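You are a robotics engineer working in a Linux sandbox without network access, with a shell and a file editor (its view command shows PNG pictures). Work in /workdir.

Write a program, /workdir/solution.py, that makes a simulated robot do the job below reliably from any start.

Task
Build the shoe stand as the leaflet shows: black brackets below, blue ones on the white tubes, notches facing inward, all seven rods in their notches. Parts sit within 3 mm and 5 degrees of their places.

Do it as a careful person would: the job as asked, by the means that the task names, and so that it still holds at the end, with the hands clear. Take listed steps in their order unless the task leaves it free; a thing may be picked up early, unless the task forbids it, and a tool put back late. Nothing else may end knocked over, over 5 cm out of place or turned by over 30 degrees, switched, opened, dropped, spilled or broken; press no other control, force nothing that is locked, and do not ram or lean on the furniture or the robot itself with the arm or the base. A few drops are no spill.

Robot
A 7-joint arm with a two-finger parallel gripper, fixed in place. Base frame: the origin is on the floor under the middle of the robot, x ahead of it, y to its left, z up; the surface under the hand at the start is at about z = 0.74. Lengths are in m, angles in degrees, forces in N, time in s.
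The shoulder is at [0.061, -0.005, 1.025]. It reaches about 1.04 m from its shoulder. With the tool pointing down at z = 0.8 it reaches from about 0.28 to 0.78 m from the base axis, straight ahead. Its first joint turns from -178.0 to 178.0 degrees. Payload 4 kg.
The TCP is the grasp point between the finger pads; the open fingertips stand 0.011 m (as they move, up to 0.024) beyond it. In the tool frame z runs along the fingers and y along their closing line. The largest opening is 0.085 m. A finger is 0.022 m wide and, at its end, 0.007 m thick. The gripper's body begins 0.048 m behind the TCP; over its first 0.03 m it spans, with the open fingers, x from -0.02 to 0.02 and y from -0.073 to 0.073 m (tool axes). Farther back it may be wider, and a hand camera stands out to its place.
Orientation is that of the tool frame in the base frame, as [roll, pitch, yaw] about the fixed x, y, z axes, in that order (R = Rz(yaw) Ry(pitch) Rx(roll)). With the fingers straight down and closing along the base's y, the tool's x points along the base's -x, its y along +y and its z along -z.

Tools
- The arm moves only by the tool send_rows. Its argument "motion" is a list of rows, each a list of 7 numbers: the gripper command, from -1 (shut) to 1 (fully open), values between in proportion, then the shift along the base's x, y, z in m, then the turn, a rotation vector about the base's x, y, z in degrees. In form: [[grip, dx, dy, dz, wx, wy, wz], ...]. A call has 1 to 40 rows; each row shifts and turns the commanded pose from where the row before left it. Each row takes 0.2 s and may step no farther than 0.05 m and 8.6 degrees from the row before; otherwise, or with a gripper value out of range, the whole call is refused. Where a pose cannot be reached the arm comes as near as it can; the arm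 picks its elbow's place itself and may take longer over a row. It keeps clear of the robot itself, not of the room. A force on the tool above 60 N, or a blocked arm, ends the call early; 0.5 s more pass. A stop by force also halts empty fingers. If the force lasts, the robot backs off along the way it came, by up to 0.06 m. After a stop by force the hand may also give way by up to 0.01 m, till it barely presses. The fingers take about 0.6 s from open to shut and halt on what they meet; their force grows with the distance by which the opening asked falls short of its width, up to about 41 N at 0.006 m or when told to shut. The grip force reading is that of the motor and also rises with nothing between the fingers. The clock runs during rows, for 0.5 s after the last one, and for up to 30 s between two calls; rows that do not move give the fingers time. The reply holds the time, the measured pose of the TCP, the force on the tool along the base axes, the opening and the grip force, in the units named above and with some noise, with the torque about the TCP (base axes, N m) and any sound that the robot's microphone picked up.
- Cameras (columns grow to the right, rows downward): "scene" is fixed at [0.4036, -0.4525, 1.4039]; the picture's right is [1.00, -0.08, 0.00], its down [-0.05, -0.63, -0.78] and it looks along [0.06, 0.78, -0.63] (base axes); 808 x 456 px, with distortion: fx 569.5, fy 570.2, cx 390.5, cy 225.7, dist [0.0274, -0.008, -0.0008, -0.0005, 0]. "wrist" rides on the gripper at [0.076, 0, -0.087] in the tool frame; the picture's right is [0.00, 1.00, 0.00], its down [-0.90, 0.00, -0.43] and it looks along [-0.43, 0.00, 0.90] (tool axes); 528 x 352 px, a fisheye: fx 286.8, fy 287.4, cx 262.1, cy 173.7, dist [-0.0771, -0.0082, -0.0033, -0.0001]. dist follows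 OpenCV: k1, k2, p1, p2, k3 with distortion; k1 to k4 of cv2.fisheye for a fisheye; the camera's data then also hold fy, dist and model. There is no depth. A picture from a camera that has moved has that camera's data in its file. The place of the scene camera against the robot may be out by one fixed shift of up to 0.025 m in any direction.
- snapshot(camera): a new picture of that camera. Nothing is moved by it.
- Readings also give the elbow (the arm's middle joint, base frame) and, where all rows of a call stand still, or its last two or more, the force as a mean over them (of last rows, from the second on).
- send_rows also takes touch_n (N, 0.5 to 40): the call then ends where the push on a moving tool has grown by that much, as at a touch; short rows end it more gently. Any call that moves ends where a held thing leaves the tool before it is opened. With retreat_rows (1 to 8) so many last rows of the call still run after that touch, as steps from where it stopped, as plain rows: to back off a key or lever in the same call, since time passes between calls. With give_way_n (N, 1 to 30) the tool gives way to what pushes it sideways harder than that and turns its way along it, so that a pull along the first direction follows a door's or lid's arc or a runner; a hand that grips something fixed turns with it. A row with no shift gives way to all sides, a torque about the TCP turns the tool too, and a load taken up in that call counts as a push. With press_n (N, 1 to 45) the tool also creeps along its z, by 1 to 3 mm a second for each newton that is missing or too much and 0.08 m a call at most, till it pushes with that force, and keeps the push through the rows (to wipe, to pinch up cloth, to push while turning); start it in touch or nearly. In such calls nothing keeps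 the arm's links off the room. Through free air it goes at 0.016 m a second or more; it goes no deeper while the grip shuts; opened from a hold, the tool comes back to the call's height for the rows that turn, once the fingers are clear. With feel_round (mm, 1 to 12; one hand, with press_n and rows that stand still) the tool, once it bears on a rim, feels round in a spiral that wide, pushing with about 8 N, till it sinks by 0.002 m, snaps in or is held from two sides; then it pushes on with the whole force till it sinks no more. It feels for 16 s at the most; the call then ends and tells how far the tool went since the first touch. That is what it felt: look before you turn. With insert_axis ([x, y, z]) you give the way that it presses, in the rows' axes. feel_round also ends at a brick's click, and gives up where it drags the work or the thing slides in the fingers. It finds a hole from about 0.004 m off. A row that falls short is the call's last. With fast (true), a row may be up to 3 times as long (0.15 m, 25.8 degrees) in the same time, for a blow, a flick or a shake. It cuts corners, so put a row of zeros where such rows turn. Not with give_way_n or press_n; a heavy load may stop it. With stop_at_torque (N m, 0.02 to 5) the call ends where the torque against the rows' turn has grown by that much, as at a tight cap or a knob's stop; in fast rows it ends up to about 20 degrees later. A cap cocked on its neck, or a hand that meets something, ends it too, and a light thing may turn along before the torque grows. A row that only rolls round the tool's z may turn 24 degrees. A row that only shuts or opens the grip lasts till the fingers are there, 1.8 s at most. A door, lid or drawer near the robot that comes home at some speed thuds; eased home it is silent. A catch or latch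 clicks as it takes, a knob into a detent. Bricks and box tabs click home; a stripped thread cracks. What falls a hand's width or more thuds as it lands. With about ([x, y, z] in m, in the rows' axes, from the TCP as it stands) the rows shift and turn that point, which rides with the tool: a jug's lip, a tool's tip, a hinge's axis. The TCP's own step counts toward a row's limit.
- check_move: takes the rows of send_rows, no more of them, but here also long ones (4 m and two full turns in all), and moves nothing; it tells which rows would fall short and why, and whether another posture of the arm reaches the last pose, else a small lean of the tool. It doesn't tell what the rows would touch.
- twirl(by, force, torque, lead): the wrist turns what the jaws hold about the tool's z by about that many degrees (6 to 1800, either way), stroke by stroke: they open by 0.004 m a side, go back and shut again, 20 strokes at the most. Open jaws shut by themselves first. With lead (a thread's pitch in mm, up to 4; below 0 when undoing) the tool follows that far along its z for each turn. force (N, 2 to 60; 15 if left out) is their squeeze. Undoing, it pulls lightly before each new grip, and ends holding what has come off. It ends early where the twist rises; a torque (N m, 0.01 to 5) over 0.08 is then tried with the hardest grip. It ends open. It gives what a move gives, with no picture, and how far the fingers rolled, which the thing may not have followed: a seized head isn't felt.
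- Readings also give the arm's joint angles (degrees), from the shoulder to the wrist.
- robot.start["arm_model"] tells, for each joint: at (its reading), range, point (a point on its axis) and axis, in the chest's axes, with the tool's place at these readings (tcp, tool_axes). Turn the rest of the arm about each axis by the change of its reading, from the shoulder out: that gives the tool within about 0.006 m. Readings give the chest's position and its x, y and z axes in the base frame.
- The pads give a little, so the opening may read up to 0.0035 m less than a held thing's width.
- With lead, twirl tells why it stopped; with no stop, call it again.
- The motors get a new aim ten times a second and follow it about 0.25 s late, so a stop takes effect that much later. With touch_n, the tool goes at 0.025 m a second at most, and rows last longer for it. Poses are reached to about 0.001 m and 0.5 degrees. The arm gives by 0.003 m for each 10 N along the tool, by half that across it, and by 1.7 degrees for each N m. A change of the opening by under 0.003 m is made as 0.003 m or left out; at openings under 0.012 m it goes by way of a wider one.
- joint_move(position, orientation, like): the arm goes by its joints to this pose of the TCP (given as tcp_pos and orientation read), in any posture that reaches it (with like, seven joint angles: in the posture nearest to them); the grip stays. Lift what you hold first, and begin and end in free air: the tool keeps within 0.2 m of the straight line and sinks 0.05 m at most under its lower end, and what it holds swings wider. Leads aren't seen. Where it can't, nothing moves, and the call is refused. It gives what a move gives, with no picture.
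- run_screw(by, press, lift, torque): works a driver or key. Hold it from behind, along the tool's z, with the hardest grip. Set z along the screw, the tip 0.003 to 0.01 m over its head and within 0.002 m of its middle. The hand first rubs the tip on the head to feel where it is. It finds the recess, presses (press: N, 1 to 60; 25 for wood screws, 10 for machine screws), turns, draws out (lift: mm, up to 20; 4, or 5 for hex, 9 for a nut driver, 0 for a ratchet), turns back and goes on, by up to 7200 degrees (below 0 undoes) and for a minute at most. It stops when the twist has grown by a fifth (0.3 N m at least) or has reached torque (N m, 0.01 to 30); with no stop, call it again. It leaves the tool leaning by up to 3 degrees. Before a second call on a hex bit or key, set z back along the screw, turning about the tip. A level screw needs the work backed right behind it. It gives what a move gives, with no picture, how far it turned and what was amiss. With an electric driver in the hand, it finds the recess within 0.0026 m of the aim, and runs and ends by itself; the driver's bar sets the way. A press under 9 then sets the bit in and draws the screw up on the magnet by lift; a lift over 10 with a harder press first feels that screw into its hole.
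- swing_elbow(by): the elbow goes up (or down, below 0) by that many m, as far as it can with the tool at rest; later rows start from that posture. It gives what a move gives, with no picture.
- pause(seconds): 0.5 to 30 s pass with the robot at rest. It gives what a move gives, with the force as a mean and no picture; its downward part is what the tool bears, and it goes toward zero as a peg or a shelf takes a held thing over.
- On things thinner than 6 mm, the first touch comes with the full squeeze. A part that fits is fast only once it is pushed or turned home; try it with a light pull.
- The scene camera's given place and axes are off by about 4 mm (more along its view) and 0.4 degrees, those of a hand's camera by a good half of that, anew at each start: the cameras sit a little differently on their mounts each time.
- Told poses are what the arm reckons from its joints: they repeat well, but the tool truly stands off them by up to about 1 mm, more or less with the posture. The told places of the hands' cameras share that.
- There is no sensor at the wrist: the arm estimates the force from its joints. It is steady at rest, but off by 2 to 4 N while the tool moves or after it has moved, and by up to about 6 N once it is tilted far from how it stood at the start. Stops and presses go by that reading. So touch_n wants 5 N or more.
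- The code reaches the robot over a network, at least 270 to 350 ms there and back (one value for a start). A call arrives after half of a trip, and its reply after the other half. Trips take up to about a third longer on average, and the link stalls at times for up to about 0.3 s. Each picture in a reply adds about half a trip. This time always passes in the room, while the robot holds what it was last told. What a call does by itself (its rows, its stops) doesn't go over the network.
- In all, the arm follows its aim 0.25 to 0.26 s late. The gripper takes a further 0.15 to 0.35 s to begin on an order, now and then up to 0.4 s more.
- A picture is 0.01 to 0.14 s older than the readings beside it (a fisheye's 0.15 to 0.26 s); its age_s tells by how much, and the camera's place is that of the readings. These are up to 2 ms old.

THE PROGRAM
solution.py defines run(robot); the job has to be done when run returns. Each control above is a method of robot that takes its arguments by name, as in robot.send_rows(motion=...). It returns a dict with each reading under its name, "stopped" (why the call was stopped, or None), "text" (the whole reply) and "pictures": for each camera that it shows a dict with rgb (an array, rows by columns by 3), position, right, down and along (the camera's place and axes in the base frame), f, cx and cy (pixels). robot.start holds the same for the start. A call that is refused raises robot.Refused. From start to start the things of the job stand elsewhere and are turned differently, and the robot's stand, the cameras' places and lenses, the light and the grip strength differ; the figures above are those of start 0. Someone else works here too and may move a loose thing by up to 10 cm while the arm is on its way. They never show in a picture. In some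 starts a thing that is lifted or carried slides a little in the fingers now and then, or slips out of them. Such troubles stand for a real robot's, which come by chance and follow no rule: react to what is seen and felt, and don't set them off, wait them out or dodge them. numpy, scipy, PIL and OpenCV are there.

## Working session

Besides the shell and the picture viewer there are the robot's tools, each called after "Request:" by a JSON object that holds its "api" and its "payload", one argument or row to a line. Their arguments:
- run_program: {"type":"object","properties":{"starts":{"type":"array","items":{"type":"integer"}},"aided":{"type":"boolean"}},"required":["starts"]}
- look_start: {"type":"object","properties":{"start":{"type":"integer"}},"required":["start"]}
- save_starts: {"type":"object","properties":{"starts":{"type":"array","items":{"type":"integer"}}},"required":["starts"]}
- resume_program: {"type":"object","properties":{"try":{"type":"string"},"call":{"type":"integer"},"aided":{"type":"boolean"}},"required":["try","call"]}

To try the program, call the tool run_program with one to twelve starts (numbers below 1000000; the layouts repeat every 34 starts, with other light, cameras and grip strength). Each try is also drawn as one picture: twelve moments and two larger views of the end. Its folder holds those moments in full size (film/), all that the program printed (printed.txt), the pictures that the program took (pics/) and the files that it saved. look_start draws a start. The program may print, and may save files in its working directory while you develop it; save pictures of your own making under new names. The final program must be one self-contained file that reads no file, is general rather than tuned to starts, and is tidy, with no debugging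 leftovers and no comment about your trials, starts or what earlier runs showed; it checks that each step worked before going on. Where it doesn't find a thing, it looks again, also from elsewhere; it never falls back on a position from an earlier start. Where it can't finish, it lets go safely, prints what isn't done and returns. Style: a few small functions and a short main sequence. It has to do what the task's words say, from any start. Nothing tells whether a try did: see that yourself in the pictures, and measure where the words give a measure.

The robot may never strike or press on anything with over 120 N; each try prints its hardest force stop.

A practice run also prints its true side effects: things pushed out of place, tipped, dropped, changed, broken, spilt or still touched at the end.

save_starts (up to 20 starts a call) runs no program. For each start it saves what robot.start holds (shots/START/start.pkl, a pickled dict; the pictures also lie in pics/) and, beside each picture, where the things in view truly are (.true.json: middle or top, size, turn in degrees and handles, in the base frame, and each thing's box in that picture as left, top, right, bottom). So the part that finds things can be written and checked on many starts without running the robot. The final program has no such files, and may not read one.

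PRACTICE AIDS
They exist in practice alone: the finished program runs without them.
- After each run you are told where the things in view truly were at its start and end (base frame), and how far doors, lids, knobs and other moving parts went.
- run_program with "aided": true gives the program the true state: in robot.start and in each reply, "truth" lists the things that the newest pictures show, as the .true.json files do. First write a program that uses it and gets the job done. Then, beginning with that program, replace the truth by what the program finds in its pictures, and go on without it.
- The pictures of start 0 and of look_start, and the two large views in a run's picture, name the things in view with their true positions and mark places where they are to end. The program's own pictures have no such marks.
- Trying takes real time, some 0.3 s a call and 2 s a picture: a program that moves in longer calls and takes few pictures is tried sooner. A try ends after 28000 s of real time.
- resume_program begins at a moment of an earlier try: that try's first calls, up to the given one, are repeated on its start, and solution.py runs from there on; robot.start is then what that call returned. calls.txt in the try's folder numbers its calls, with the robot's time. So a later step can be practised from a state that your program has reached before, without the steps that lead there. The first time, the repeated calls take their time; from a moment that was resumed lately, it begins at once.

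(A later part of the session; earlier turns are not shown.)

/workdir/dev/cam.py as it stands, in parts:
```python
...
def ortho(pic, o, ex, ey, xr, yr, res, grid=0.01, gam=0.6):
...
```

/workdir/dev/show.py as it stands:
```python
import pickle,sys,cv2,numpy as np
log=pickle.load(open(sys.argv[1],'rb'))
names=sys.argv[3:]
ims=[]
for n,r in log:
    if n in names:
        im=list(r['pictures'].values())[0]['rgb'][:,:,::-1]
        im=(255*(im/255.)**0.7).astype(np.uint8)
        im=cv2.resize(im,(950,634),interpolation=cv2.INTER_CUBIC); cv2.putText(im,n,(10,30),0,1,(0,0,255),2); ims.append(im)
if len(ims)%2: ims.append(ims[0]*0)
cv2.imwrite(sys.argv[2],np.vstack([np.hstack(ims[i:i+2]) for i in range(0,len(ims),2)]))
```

View /workdir/v/a.png

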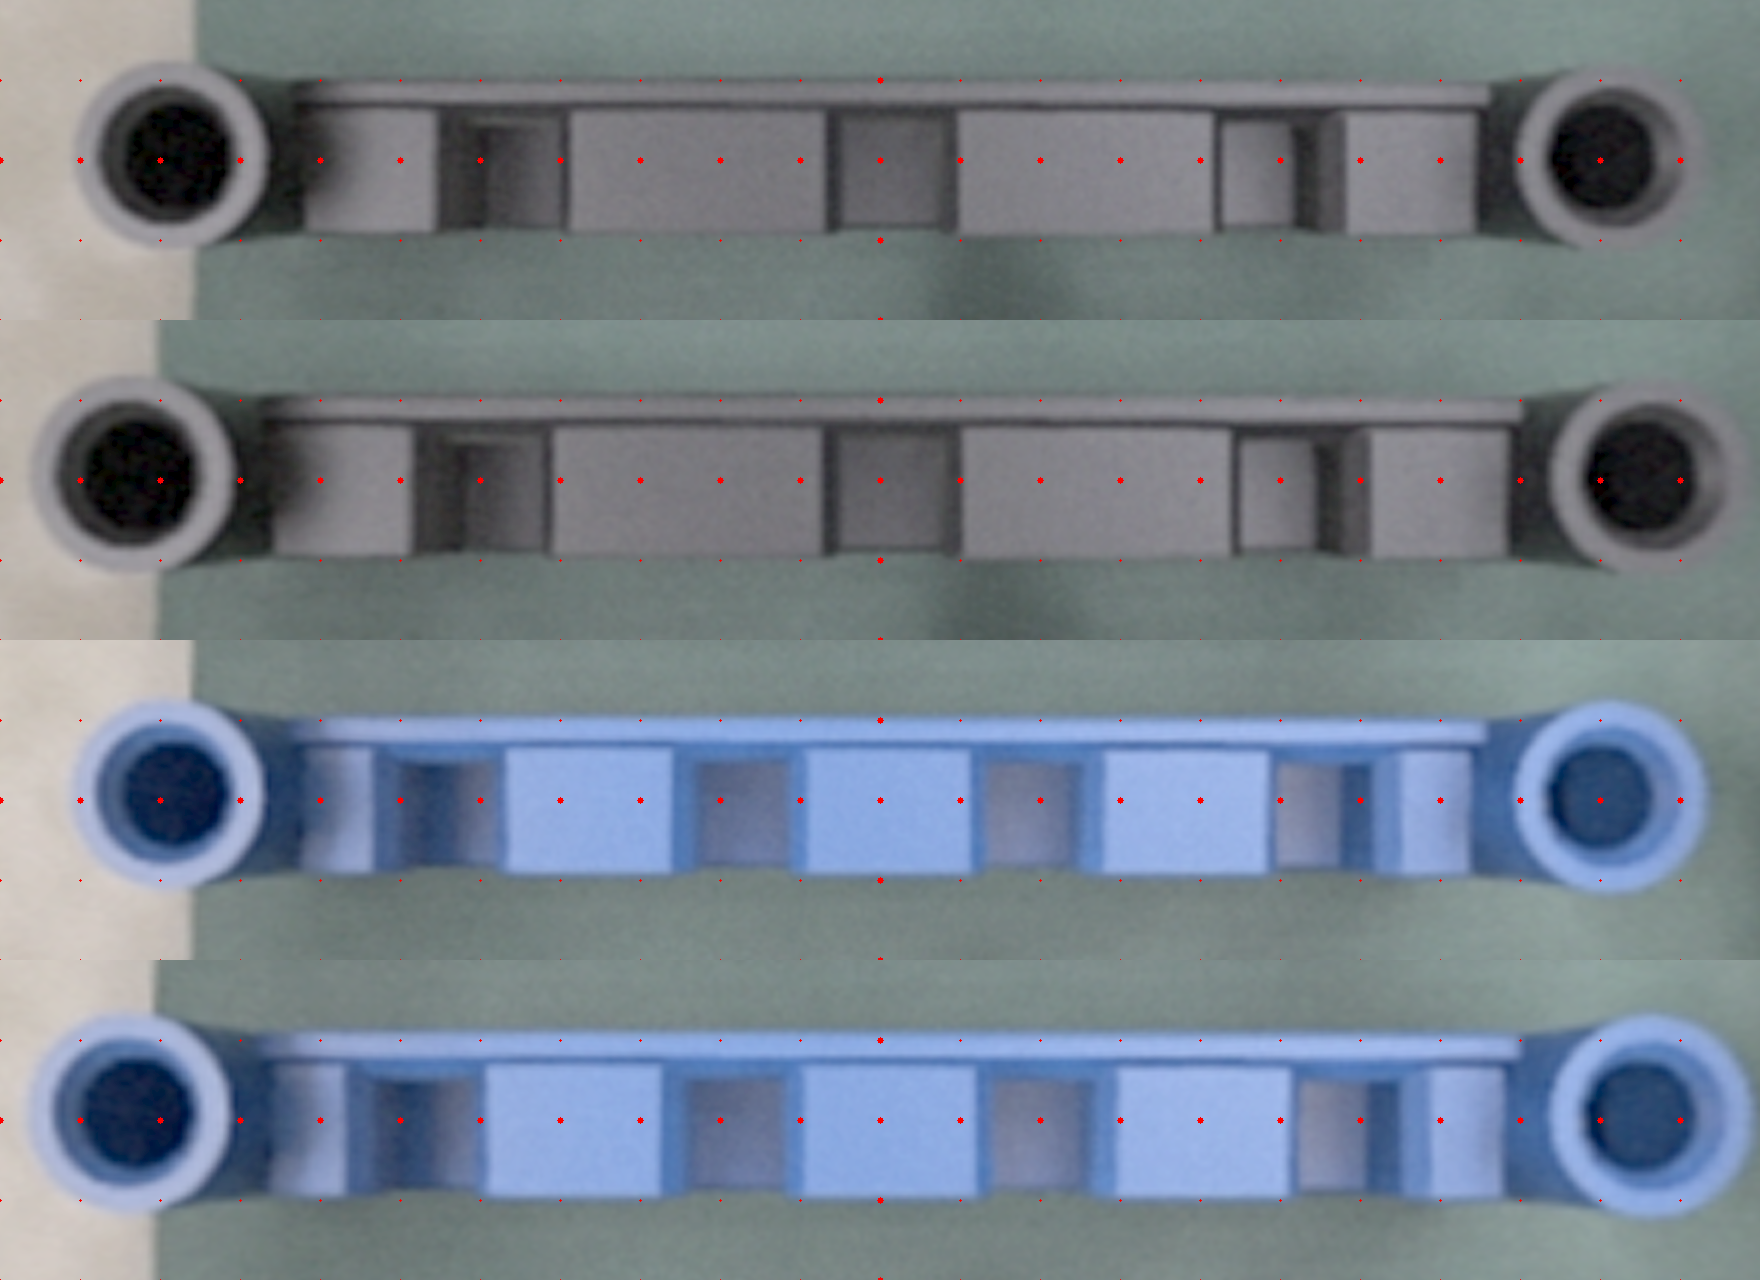

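View /workdir/v/b.png

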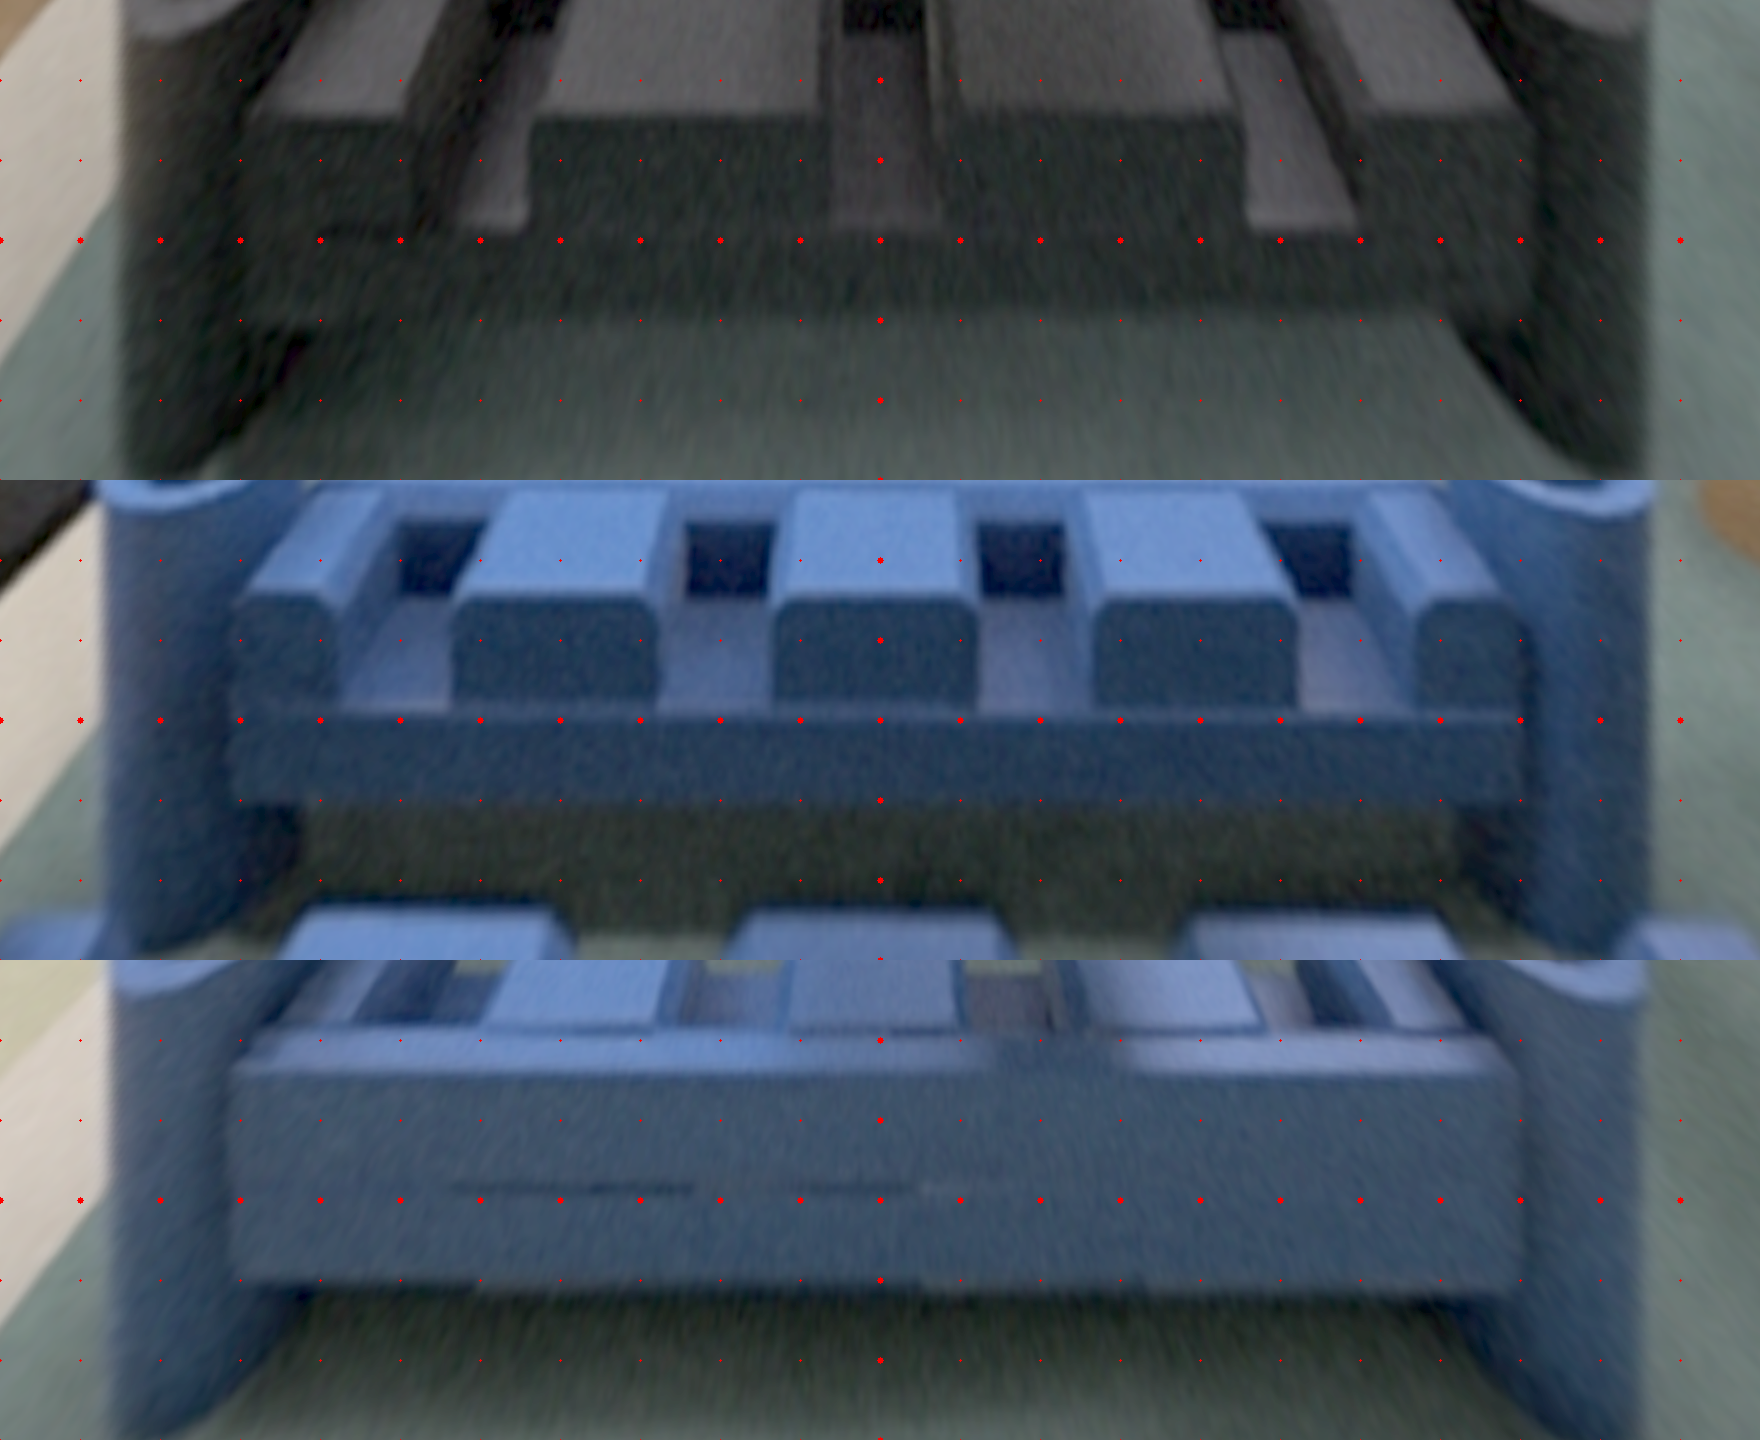

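```bash
cd /workdir; cat > dev/base.py <<'E'
import pickle, time
import numpy as np, cv2
from scipy.spatial.transform import Rotation as Rot

def rz(a): return Rot.from_euler('z', a, degrees=True).as_matrix()
def ry(a): return Rot.from_euler('y', a, degrees=True).as_matrix()
def rx(a): return Rot.from_euler('x', a, degrees=True).as_matrix()
def wrap(a): return (a + 180) % 360 - 180
def tool(heading, lean): return rz(heading) @ ry(-lean) @ np.diag([1.0, -1.0, -1.0])
SH = np.array([0.06, 0.0, 1.025])
CAM = np.array([0.076, 0, -0.087])
def azimuth(p): return np.degrees(np.arctan2(p[1] - SH[1], p[0] - SH[0]))
def posture(p, R):
    w = p - 0.3095 * R[:, 2] - SH
    d = np.linalg.norm(w); L1, L2 = 0.4208, 0.3143
    q1 = np.degrees(np.arctan2(w[1], w[0]))
    q4 = np.degrees(np.arccos(np.clip((d * d - L1 * L1 - L2 * L2) / (2 * L1 * L2), -1, 1)))
    q2 = np.degrees(np.arccos(w[2] / d) - np.arctan2(L2 * np.sin(np.radians(q4)), L1 + L2 * np.cos(np.radians(q4))))
    F = rz(q1) @ ry(q2 + q4)
    a, b, c = Rot.from_matrix(F.T @ R @ rz(180)).as_euler('ZYZ', degrees=True)
    return np.array([q1, q2, 0, q4, -a, b, -c]), d
class Arm:
    def __init__(s, robot):
        s.r = robot; s.last = robot.start; s.grip = 1.0; s.log = []
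    @property
    def p(s): return np.array(s.last['tcp_pos'])
    @property
    def R(s): return Rot.from_euler('xyz', s.last['orientation'], degrees=True).as_matrix()
    def send(s, rows, **kw):
        for i in range(0, len(rows), 40):
            s.last = s.r.send_rows(motion=[[float(x) for x in r] for r in rows[i:i + 40]], **kw)
            if s.last['stopped']: break
        return s.last
    def go(s, p, R=None, step=0.04, still=0, **kw):
        p0, R0 = s.p, s.R
        R = R0 if R is None else R
        p = np.array(p, float)
        h0, h1 = [np.degrees(np.arctan2(M[0, 1], -M[1, 1])) for M in (R0, R)]
        dh = wrap(h1 - azimuth(p)) - wrap(h0 - azimuth(p0)) + azimuth(p) - azimuth(p0)
        if abs(wrap(h1 - h0)) < 3: dh = wrap(h1 - h0)
        T0, T1 = rz(-h0) @ R0, rz(-h1) @ R
        w = Rot.from_matrix(T1 @ T0.T).as_rotvec()
        n = int(max(1, np.ceil(np.linalg.norm(p - p0) / step), np.ceil(np.hypot(dh, np.degrees(np.linalg.norm(w))) / 8)))
        Rs = [rz(h0 + dh * t) @ Rot.from_rotvec(w * t).as_matrix() @ T0 for t in np.linspace(0, 1, n + 1)]
        rows = [[s.grip, *((p - p0) / n), *Rot.from_matrix(b @ a.T).as_rotvec(degrees=True)] for a, b in zip(Rs, Rs[1:])]
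        return s.send(rows + [[s.grip, 0, 0, 0, 0, 0, 0]] * still, **kw)
    def jaws(s, width, n=1):
        s.grip = width / 0.085 * 2 - 1
        return s.send([[s.grip, 0, 0, 0, 0, 0, 0]] * n)
    def joint(s, p, R):
        q, d = posture(p, R)
        s.last = s.r.joint_move(position=[float(x) for x in p], orientation=[float(x) for x in Rot.from_matrix(R).as_euler('xyz', degrees=True)], like=[float(x) for x in q])
        return s.last
    def snap(s, name, cam='wrist'):
        r = s.r.snapshot(camera=cam)
        s.log.append((name, r)); return r
    def save(s): pickle.dump(s.log, open('log.pkl', 'wb'))
    def say(s, name):
        r = s.last
        extra = [l for l in r['text'].split('\n') if l.split(':')[0] not in ('time_s','tcp_pos','orientation','ft_force','wrist_torque','width','grasp_force','joint angles','elbow','chest position','chest axes',"joints allow a turn about the tool's z of")]
        print(f"{name:10s} t{r['time_s']} p{r['tcp_pos']} F{r['ft_force']} T{r['wrist_torque']} w{r['width']} g{r['grasp_force']}", r['stopped'] or '', extra or '')
def board(truth):
    tubes = np.array([x['centre'] for x in truth if x['name'] == 'upright tube'])
    rods = np.array([x['centre'] for x in truth if x['name'] == 'shelf rod'])
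    yaw = [x['yaw'] for x in truth if x['name'] == 'upright tube'][0]
    B = rz(yaw)
    o = ((tubes.mean(0) - B @ [0.312, 0.125, 0]) * 4 + (rods.mean(0) - B @ [-0.316, 0, 0]) * 7) / 11; o[2] = 0
    return o, yaw
E
cat dev/base.py > solution.py; cat >> solution.py <<'E'
def run(robot):
    a = Arm(robot)
    o, yaw = board(robot.start['truth']); B = rz(yaw)
    W = lambda u, v, z: o + B @ [u, v, z]
    def view(name, target, dist, h, lean, first=False):
        R = tool(yaw + h, lean)
        along = R @ [-0.43, 0, 0.903]
        p = target - along * dist - R @ CAM
        q, d = posture(p, R)
        if d > 0.72 or d < 0.27 or abs(q[6]) > 165 or q[5] > 114: print('skip', name, q.round(), d); return
        if first: a.joint(p, R)
        else:
            hi = max(p[2], a.p[2], 0.93)
            if hi > a.p[2] + .01: a.go([a.p[0], a.p[1], hi])
            a.go([p[0], p[1], hi], R)
        a.go(p, R, still=1)
        a.say(name); print('    ', p.round(4), a.last['joint angles'], q.round(1), round(d, 3))
        a.snap(name)
    view('over', W(0, 0, 0.75), 0.42, 90, 20, True)
    view('pan90', W(0, 0.035, 0.76), 0.30, 90, 20)
    view('pan0', W(0, 0.035, 0.76), 0.30, 0, 20)
    view('pan180', W(0, 0.035, 0.76), 0.30, 180, 20)
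    view('pegL', W(-0.145, 0.035, 0.76), 0.18, 180, 20)
    view('pegLs', W(-0.145, 0.035, 0.76), 0.2, 180, -25)
    view('pegR', W(0.145, 0.035, 0.76), 0.18, 0, 20)
    view('pegRs', W(0.145, 0.035, 0.76), 0.22, 0, 50)
    view('pegRf', W(0.145, -0.055, 0.76), 0.18, 90, 0)
    view('brk90', W(0.31, -0.045, 0.8), 0.25, 90, 20)
    view('brk0', W(0.31, -0.045, 0.8), 0.25, 0, 20)
    view('brk180', W(0.31, -0.045, 0.8), 0.25, 180, 10)
    view('brk-60', W(0.31, -0.045, 0.8), 0.25, -60, 0)
    view('tubes', W(0.31, 0.125, 0.896), 0.17, 90, 25)
    view('tubes2', W(0.31, 0.125, 0.83), 0.25, 70, 65)
    view('leaf', W(0, 0.28, 0.86), 0.3, 90, 55)
    view('rods', W(-0.316, 0, 0.76), 0.28, 90, 25)
    view('rods180', W(-0.316, 0, 0.76), 0.22, 180, 25)
    view('rods2', W(-0.25, -0.12, 0.76), 0.17, 90, 0)
    a.snap('scene', 'scene')
    a.save()
E
```

```text
(no output)
```

Request:
{"api": "run_program", "payload": {
  "starts": [16],
  "aided": true
}}

```text
start 16: the program ran to its end; ended at 108 s after 59 calls; force stops 0; side effects: none; picture: runs/005_start16/film.png
truly, at the start (base frame, m): lower bracket middle [0.529, 0.171, 0.774], turned -45.0 degrees; lower bracket middle [0.569, 0.132, 0.774], turned 135.0 degrees; shelf rod middle [0.244, 0.52, 0.762], turned 45.0 degrees; shelf rod middle [0.221, 0.542, 0.762], turned 45.0 degrees; shelf rod middle [0.199, 0.565, 0.762], turned 45.0 degrees; upright tube middle [0.649, 0.291, 0.821], turned -45.0 degrees; upright tube middle [0.689, 0.252, 0.821], turned -45.0 degrees; upright tube middle [0.728, 0.212, 0.821], turned -45.0 degrees; upright tube middle [0.768, 0.173, 0.821], turned -45.0 degrees; upper bracket middle [0.608, 0.092, 0.774], turned -45.0 degrees; upper bracket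 middle [0.648, 0.052, 0.774], turned 135.0 degrees; shelf rod middle [0.176, 0.588, 0.762], turned 45.0 degrees; shelf rod middle [0.153, 0.61, 0.762], turned 45.0 degrees; shelf rod middle [0.131, 0.633, 0.762], turned 45.0 degrees; shelf rod middle [0.108, 0.655, 0.762], turned 45.0 degrees; shoe stand kit board middle [0.4, 0.364, 0.755], turned -45.0 degrees
truly, at the end (base frame, m): lower bracket middle [0.529, 0.171, 0.774], turned -45.0 degrees; lower bracket middle [0.569, 0.132, 0.774], turned 135.0 degrees; shelf rod middle [0.244, 0.52, 0.762], turned 45.0 degrees; shelf rod middle [0.221, 0.542, 0.762], turned 45.0 degrees; shelf rod middle [0.199, 0.565, 0.762], turned 45.0 degrees; upright tube middle [0.649, 0.291, 0.821], turned -45.0 degrees; upright tube middle [0.689, 0.252, 0.821], turned -45.0 degrees; upright tube middle [0.728, 0.212, 0.821], turned -45.0 degrees; upright tube middle [0.768, 0.173, 0.821], turned -45.0 degrees; upper bracket middle [0.608, 0.092, 0.774], turned -45.0 degrees; upper bracket middle [0.648, 0.052, 0.774], turned 135.0 degrees; shelf rod middle [0.176, 0.588, 0.762], turned 45.0 degrees; shelf rod middle [0.153, 0.61, 0.762], turned 45.0 degrees; shelf rod middle [0.131, 0.633, 0.762], turned 45.0 degrees; shelf rod middle [0.108, 0.655, 0.762], turned 45.0 degrees; shoe stand kit board middle [0.4, 0.364, 0.755], turned -45.0 degrees
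-0.02] w0.0851 g0.1  
     [0.5094 0.3037 0.8315] [62.3, 46.6, 29.5, 87.3, -1.1, 48.6, -85.5] [  45.3   44.2    0.    86.3   25.5   52.5 -106.6] 0.541
pegRs      t47.8 p[0.475, 0.3384, 0.8455] F[1.8, 1.5, 1.3] T[0.19, 0.07, -0.18] w0.0851 g0.0  
     [0.4747 0.3384 0.846 ] [85.6, 60.5, 41.6, 81.8, 15.1, 59.7, -111.7] [  64.    54.5    0.    80.9   49.1   73.5 -136.3] 0.564
pegRf      t55.0 p[0.4639, 0.2239, 0.8351] F[1.4, 0.0, 1.0] T[0.01, 0.27, -0.1] w0.0851 g0.1  
     [0.4641 0.2237 0.8355] [17.8, 36.5, -16.6, 100.0, 13.7, 45.4, 4.0] [ 29.   35.1   0.  100.5  -0.   44.5  16. ] 0.477
brk90      t60.3 p[0.5736, 0.1007, 0.94] F[2.5, 0.5, 0.2] T[-0.02, 0.26, -0.02] w0.0851 g0.0  
     [0.5742 0.1005 0.9412] [-13.9, 27.5, -24.9, 98.1, -1.2, 40.6, 38.8] [  3.3  25.1   0.   98.5 -19.5  42.8  54.5] 0.486
brk0       t65.2 p[0.5745, 0.1258, 0.9415] F[1.2, 0.1, 1.3] T[0.19, 0.11, 0.05] w0.0851 g0.1  
     [0.5742 0.1258 0.9412] [37.1, 30.8, 19.9, 90.0, 10.1, 53.0, -71.2] [ 24.5  30.1   0.   89.9  23.   55.  -82. ] 0.525
brk180     t72.4 p[0.5817, 0.1184, 0.9425] F[0.2, 0.8, -0.3] T[0.0, -0.04, -0.06] w0.0851 g0.1  
     [0.5819 0.118  0.9421] [-11.7, 45.9, -41.5, 68.3, 19.4, 79.0, 109.5] [  8.1  39.6   0.   69.3  -8.2  77.2 129.1] 0.608
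brk-60     t81.2 p[0.5795, 0.0833, 0.9386] F[2.4, 0.7, 1.9] T[-0.09, 0.47, -0.03] w0.0851 g0.1  
     [0.5787 0.0827 0.9388] [21.8, 35.2, 21.8, 79.4, -13.1, 68.1, -103.5] [   9.1   34.2    0.    79.1    0.    66.6 -114.1] 0.571
tubes      t88.7 p[0.6856, 0.2116, 0.9549] F[0.5, 0.2, 2.2] T[-0.09, 0.0, -0.04] w0.0851 g0.2  
     [0.6853 0.2116 0.9551] [-0.8, 40.4, -24.7, 74.2, 5.2, 46.2, 26.8] [ 12.6  37.6   0.   75.4 -18.1  46.9  42.5] 0.585
skip tubes2 [  13.   37.    0.  135. -167.   57.  178.] 0.29949308036271116
skip leaf [  47.   25.    0.  109.  168.    9. -169.] 0.43518984578917347
rods       t94.7 p[0.156, 0.5667, 0.9294] F[2.1, 0.2, 1.4] T[-0.03, 0.32, 0.02] w0.0851 g0.1  
     [0.1549 0.5665 0.9291] [86.9, 30.7, -3.9, 93.8, 30.6, 41.1, -66.0] [ 89.7  30.7   0.   93.7  27.2  40.6 -63.2] 0.509
rods180    t99.9 p[0.1966, 0.5653, 0.8688] F[0.3, 1.3, 0.7] T[-0.22, -0.04, 0.06] w0.0851 g0.0  
     [0.1975 0.5662 0.8691] [35.1, 54.9, -56.5, 84.9, 29.0, 47.6, 45.6] [ 64.1  41.3   0.   86.3 -32.2  48.5  91.7] 0.541
rods2      t106.7 p[0.1364, 0.4532, 0.8257] F[1.2, 0.7, 1.9] T[-0.01, 0.1, 0.08] w0.0851 g0.1  
     [0.1358 0.454  0.8265] [65.6, 38.2, -22.2, 100.8, 19.3, 44.8, -52.5] [ 80.5  35.8   0.  101.3  -0.   42.9 -35.5] 0.474
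```

```bash
cd /workdir; cat runs/005*/printed.txt
```

```text
over       t7.9 p[0.3984, 0.3624, 1.06] F[1.3, 1.0, 0.2] T[-0.12, 0.19, -0.05] w0.0851 g0.1  
     [0.3983 0.363  1.0604] [48.0, 12.1, 0.7, 93.6, 0.9, 54.4, -2.6] [47.6 12.1  0.  93.7  1.1 54.3 -3. ] 0.509
pan90      t11.1 p[0.4143, 0.3791, 0.9505] F[2.0, 1.5, 1.1] T[-0.05, 0.25, 0.19] w0.0851 g0.1  
     [0.415  0.3797 0.9509] [47.1, 21.1, 0.1, 103.0, 0.8, 35.7, -2.6] [ 47.4  21.3   0.  102.6   1.4  36.1  -3.4] 0.467
pan0       t16.2 p[0.4155, 0.3987, 0.9515] F[1.2, 0.8, 0.8] T[0.02, 0.19, -0.1] w0.0851 g0.1  
     [0.415  0.3982 0.9509] [76.1, 40.1, 31.6, 74.1, 0.4, 72.6, -95.4] [  59.4   37.7    0.    73.9   20.1   74.5 -110.8] 0.591
pan180     t23.5 p[0.4337, 0.38, 0.9515] F[0.0, -0.4, -0.1] T[0.13, 0.02, -0.03] w0.0851 g0.0  
     [0.4335 0.3797 0.9509] [16.0, 41.3, -34.3, 74.7, 2.0, 69.9, 91.0] [ 34.2  36.8   0.   75.8 -20.6  72.5 107.9] 0.584
pegL       t27.3 p[0.3388, 0.4737, 0.8311] F[0.2, 1.1, 0.4] T[-0.04, 0.03, 0.17] w0.0851 g0.2  
     [0.339  0.4741 0.8315] [30.7, 49.0, -31.2, 85.1, 4.0, 48.1, 80.5] [ 48.4  44.3   0.   86.  -25.9  51.4 103.2] 0.542
pegLs      t33.1 p[0.2874, 0.5258, 0.8398] F[2.8, 1.4, 1.8] T[-0.01, 0.54, -0.1] w0.0851 g0.0  
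     [0.2873 0.5258 0.8406] [72.3, 57.2, -12.3, 59.2, 30.7, 81.5, 45.4] [77.7 56.3  0.  59.6 21.2 79.  50.5] 0.64
pegR       t42.4 p[0.5097, 0.3033, 0.8303] F[3.0, 0.3, 1.5] T[0.13, 0.37, -0.02] w0.0851 g0.1  
     [0.5094 0.3037 0.8315] [62.3, 46.6, 29.5, 87.3, -1.1, 48.6, -85.5] [  45.3   44.2    0.    86.3   25.5   52.5 -106.6] 0.541
pegRs      t47.8 p[0.475, 0.3384, 0.8455] F[1.8, 1.5, 1.3] T[0.19, 0.07, -0.18] w0.0851 g0.0  
     [0.4747 0.3384 0.846 ] [85.6, 60.5, 41.6, 81.8, 15.1, 59.7, -111.7] [  64.    54.5    0.    80.9   49.1   73.5 -136.3] 0.564
pegRf      t55.0 p[0.4639, 0.2239, 0.8351] F[1.4, 0.0, 1.0] T[0.01, 0.27, -0.1] w0.0851 g0.1  
     [0.4641 0.2237 0.8355] [17.8, 36.5, -16.6, 100.0, 13.7, 45.4, 4.0] [ 29.   35.1   0.  100.5  -0.   44.5  16. ] 0.477
brk90      t60.3 p[0.5736, 0.1007, 0.94] F[2.5, 0.5, 0.2] T[-0.02, 0.26, -0.02] w0.0851 g0.0  
     [0.5742 0.1005 0.9412] [-13.9, 27.5, -24.9, 98.1, -1.2, 40.6, 38.8] [  3.3  25.1   0.   98.5 -19.5  42.8  54.5] 0.486
brk0       t65.2 p[0.5745, 0.1258, 0.9415] F[1.2, 0.1, 1.3] T[0.19, 0.11, 0.05] w0.0851 g0.1  
     [0.5742 0.1258 0.9412] [37.1, 30.8, 19.9, 90.0, 10.1, 53.0, -71.2] [ 24.5  30.1   0.   89.9  23.   55.  -82. ] 0.525
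brk180     t72.4 p[0.5817, 0.1184, 0.9425] F[0.2, 0.8, -0.3] T[0.0, -0.04, -0.06] w0.0851 g0.1  
     [0.5819 0.118  0.9421] [-11.7, 45.9, -41.5, 68.3, 19.4, 79.0, 109.5] [  8.1  39.6   0.   69.3  -8.2  77.2 129.1] 0.608
brk-60     t81.2 p[0.5795, 0.0833, 0.9386] F[2.4, 0.7, 1.9] T[-0.09, 0.47, -0.03] w0.0851 g0.1  
     [0.5787 0.0827 0.9388] [21.8, 35.2, 21.8, 79.4, -13.1, 68.1, -103.5] [   9.1   34.2    0.    79.1    0.    66.6 -114.1] 0.571
tubes      t88.7 p[0.6856, 0.2116, 0.9549] F[0.5, 0.2, 2.2] T[-0.09, 0.0, -0.04] w0.0851 g0.2  
     [0.6853 0.2116 0.9551] [-0.8, 40.4, -24.7, 74.2, 5.2, 46.2, 26.8] [ 12.6  37.6   0.   75.4 -18.1  46.9  42.5] 0.585
skip tubes2 [  13.   37.    0.  135. -167.   57.  178.] 0.29949308036271116
skip leaf [  47.   25.    0.  109.  168.    9. -169.] 0.43518984578917347
rods       t94.7 p[0.156, 0.5667, 0.9294] F[2.1, 0.2, 1.4] T[-0.03, 0.32, 0.02] w0.0851 g0.1  
     [0.1549 0.5665 0.9291] [86.9, 30.7, -3.9, 93.8, 30.6, 41.1, -66.0] [ 89.7  30.7   0.   93.7  27.2  40.6 -63.2] 0.509
rods180    t99.9 p[0.1966, 0.5653, 0.8688] F[0.3, 1.3, 0.7] T[-0.22, -0.04, 0.06] w0.0851 g0.0  
     [0.1975 0.5662 0.8691] [35.1, 54.9, -56.5, 84.9, 29.0, 47.6, 45.6] [ 64.1  41.3   0.   86.3 -32.2  48.5  91.7] 0.541
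rods2      t106.7 p[0.1364, 0.4532, 0.8257] F[1.2, 0.7, 1.9] T[-0.01, 0.1, 0.08] w0.0851 g0.1  
     [0.1358 0.454  0.8265] [65.6, 38.2, -22.2, 100.8, 19.3, 44.8, -52.5] [ 80.5  35.8   0.  101.3  -0.   42.9 -35.5] 0.474
```

```bash
cd /workdir; python3 dev/show.py runs/005_start16/log.pkl v/a.png over pan90 pegLs pegRs tubes rods180; cat > tmp4.py <<'E'
import sys; sys.path.insert(0,'dev')
from cam import *; import pickle
L={n:list(r['pictures'].values())[0] for n,r in pickle.load(open('runs/005_start16/log.pkl','rb'))}
s=.5**.5; U=np.array([s,-s,0]); V=np.array([s,s,0]); Z=np.array([0,0,1.])
o=np.array([0.3995,0.3642,0]); pc=o+0.035*V
r=0.000125
ims=[ortho(L['pegR'],pc+.145*U+.774*Z,V,-U,(-.12,.12),(-.03,.02),r,gam=1),
ortho(L['pegL'],pc-.145*U+.774*Z,V,-U,(-.12,.12),(-.02,.03),r,gam=1),
ortho(L['pegRs'],pc+.145*U+.76*Z,V,Z,(-.12,.12),(-.025,.025),r,gam=1)]
cv2.imwrite('v/b.png',np.vstack(ims))
E
python3 tmp4.py
```

```text
(no output)
```

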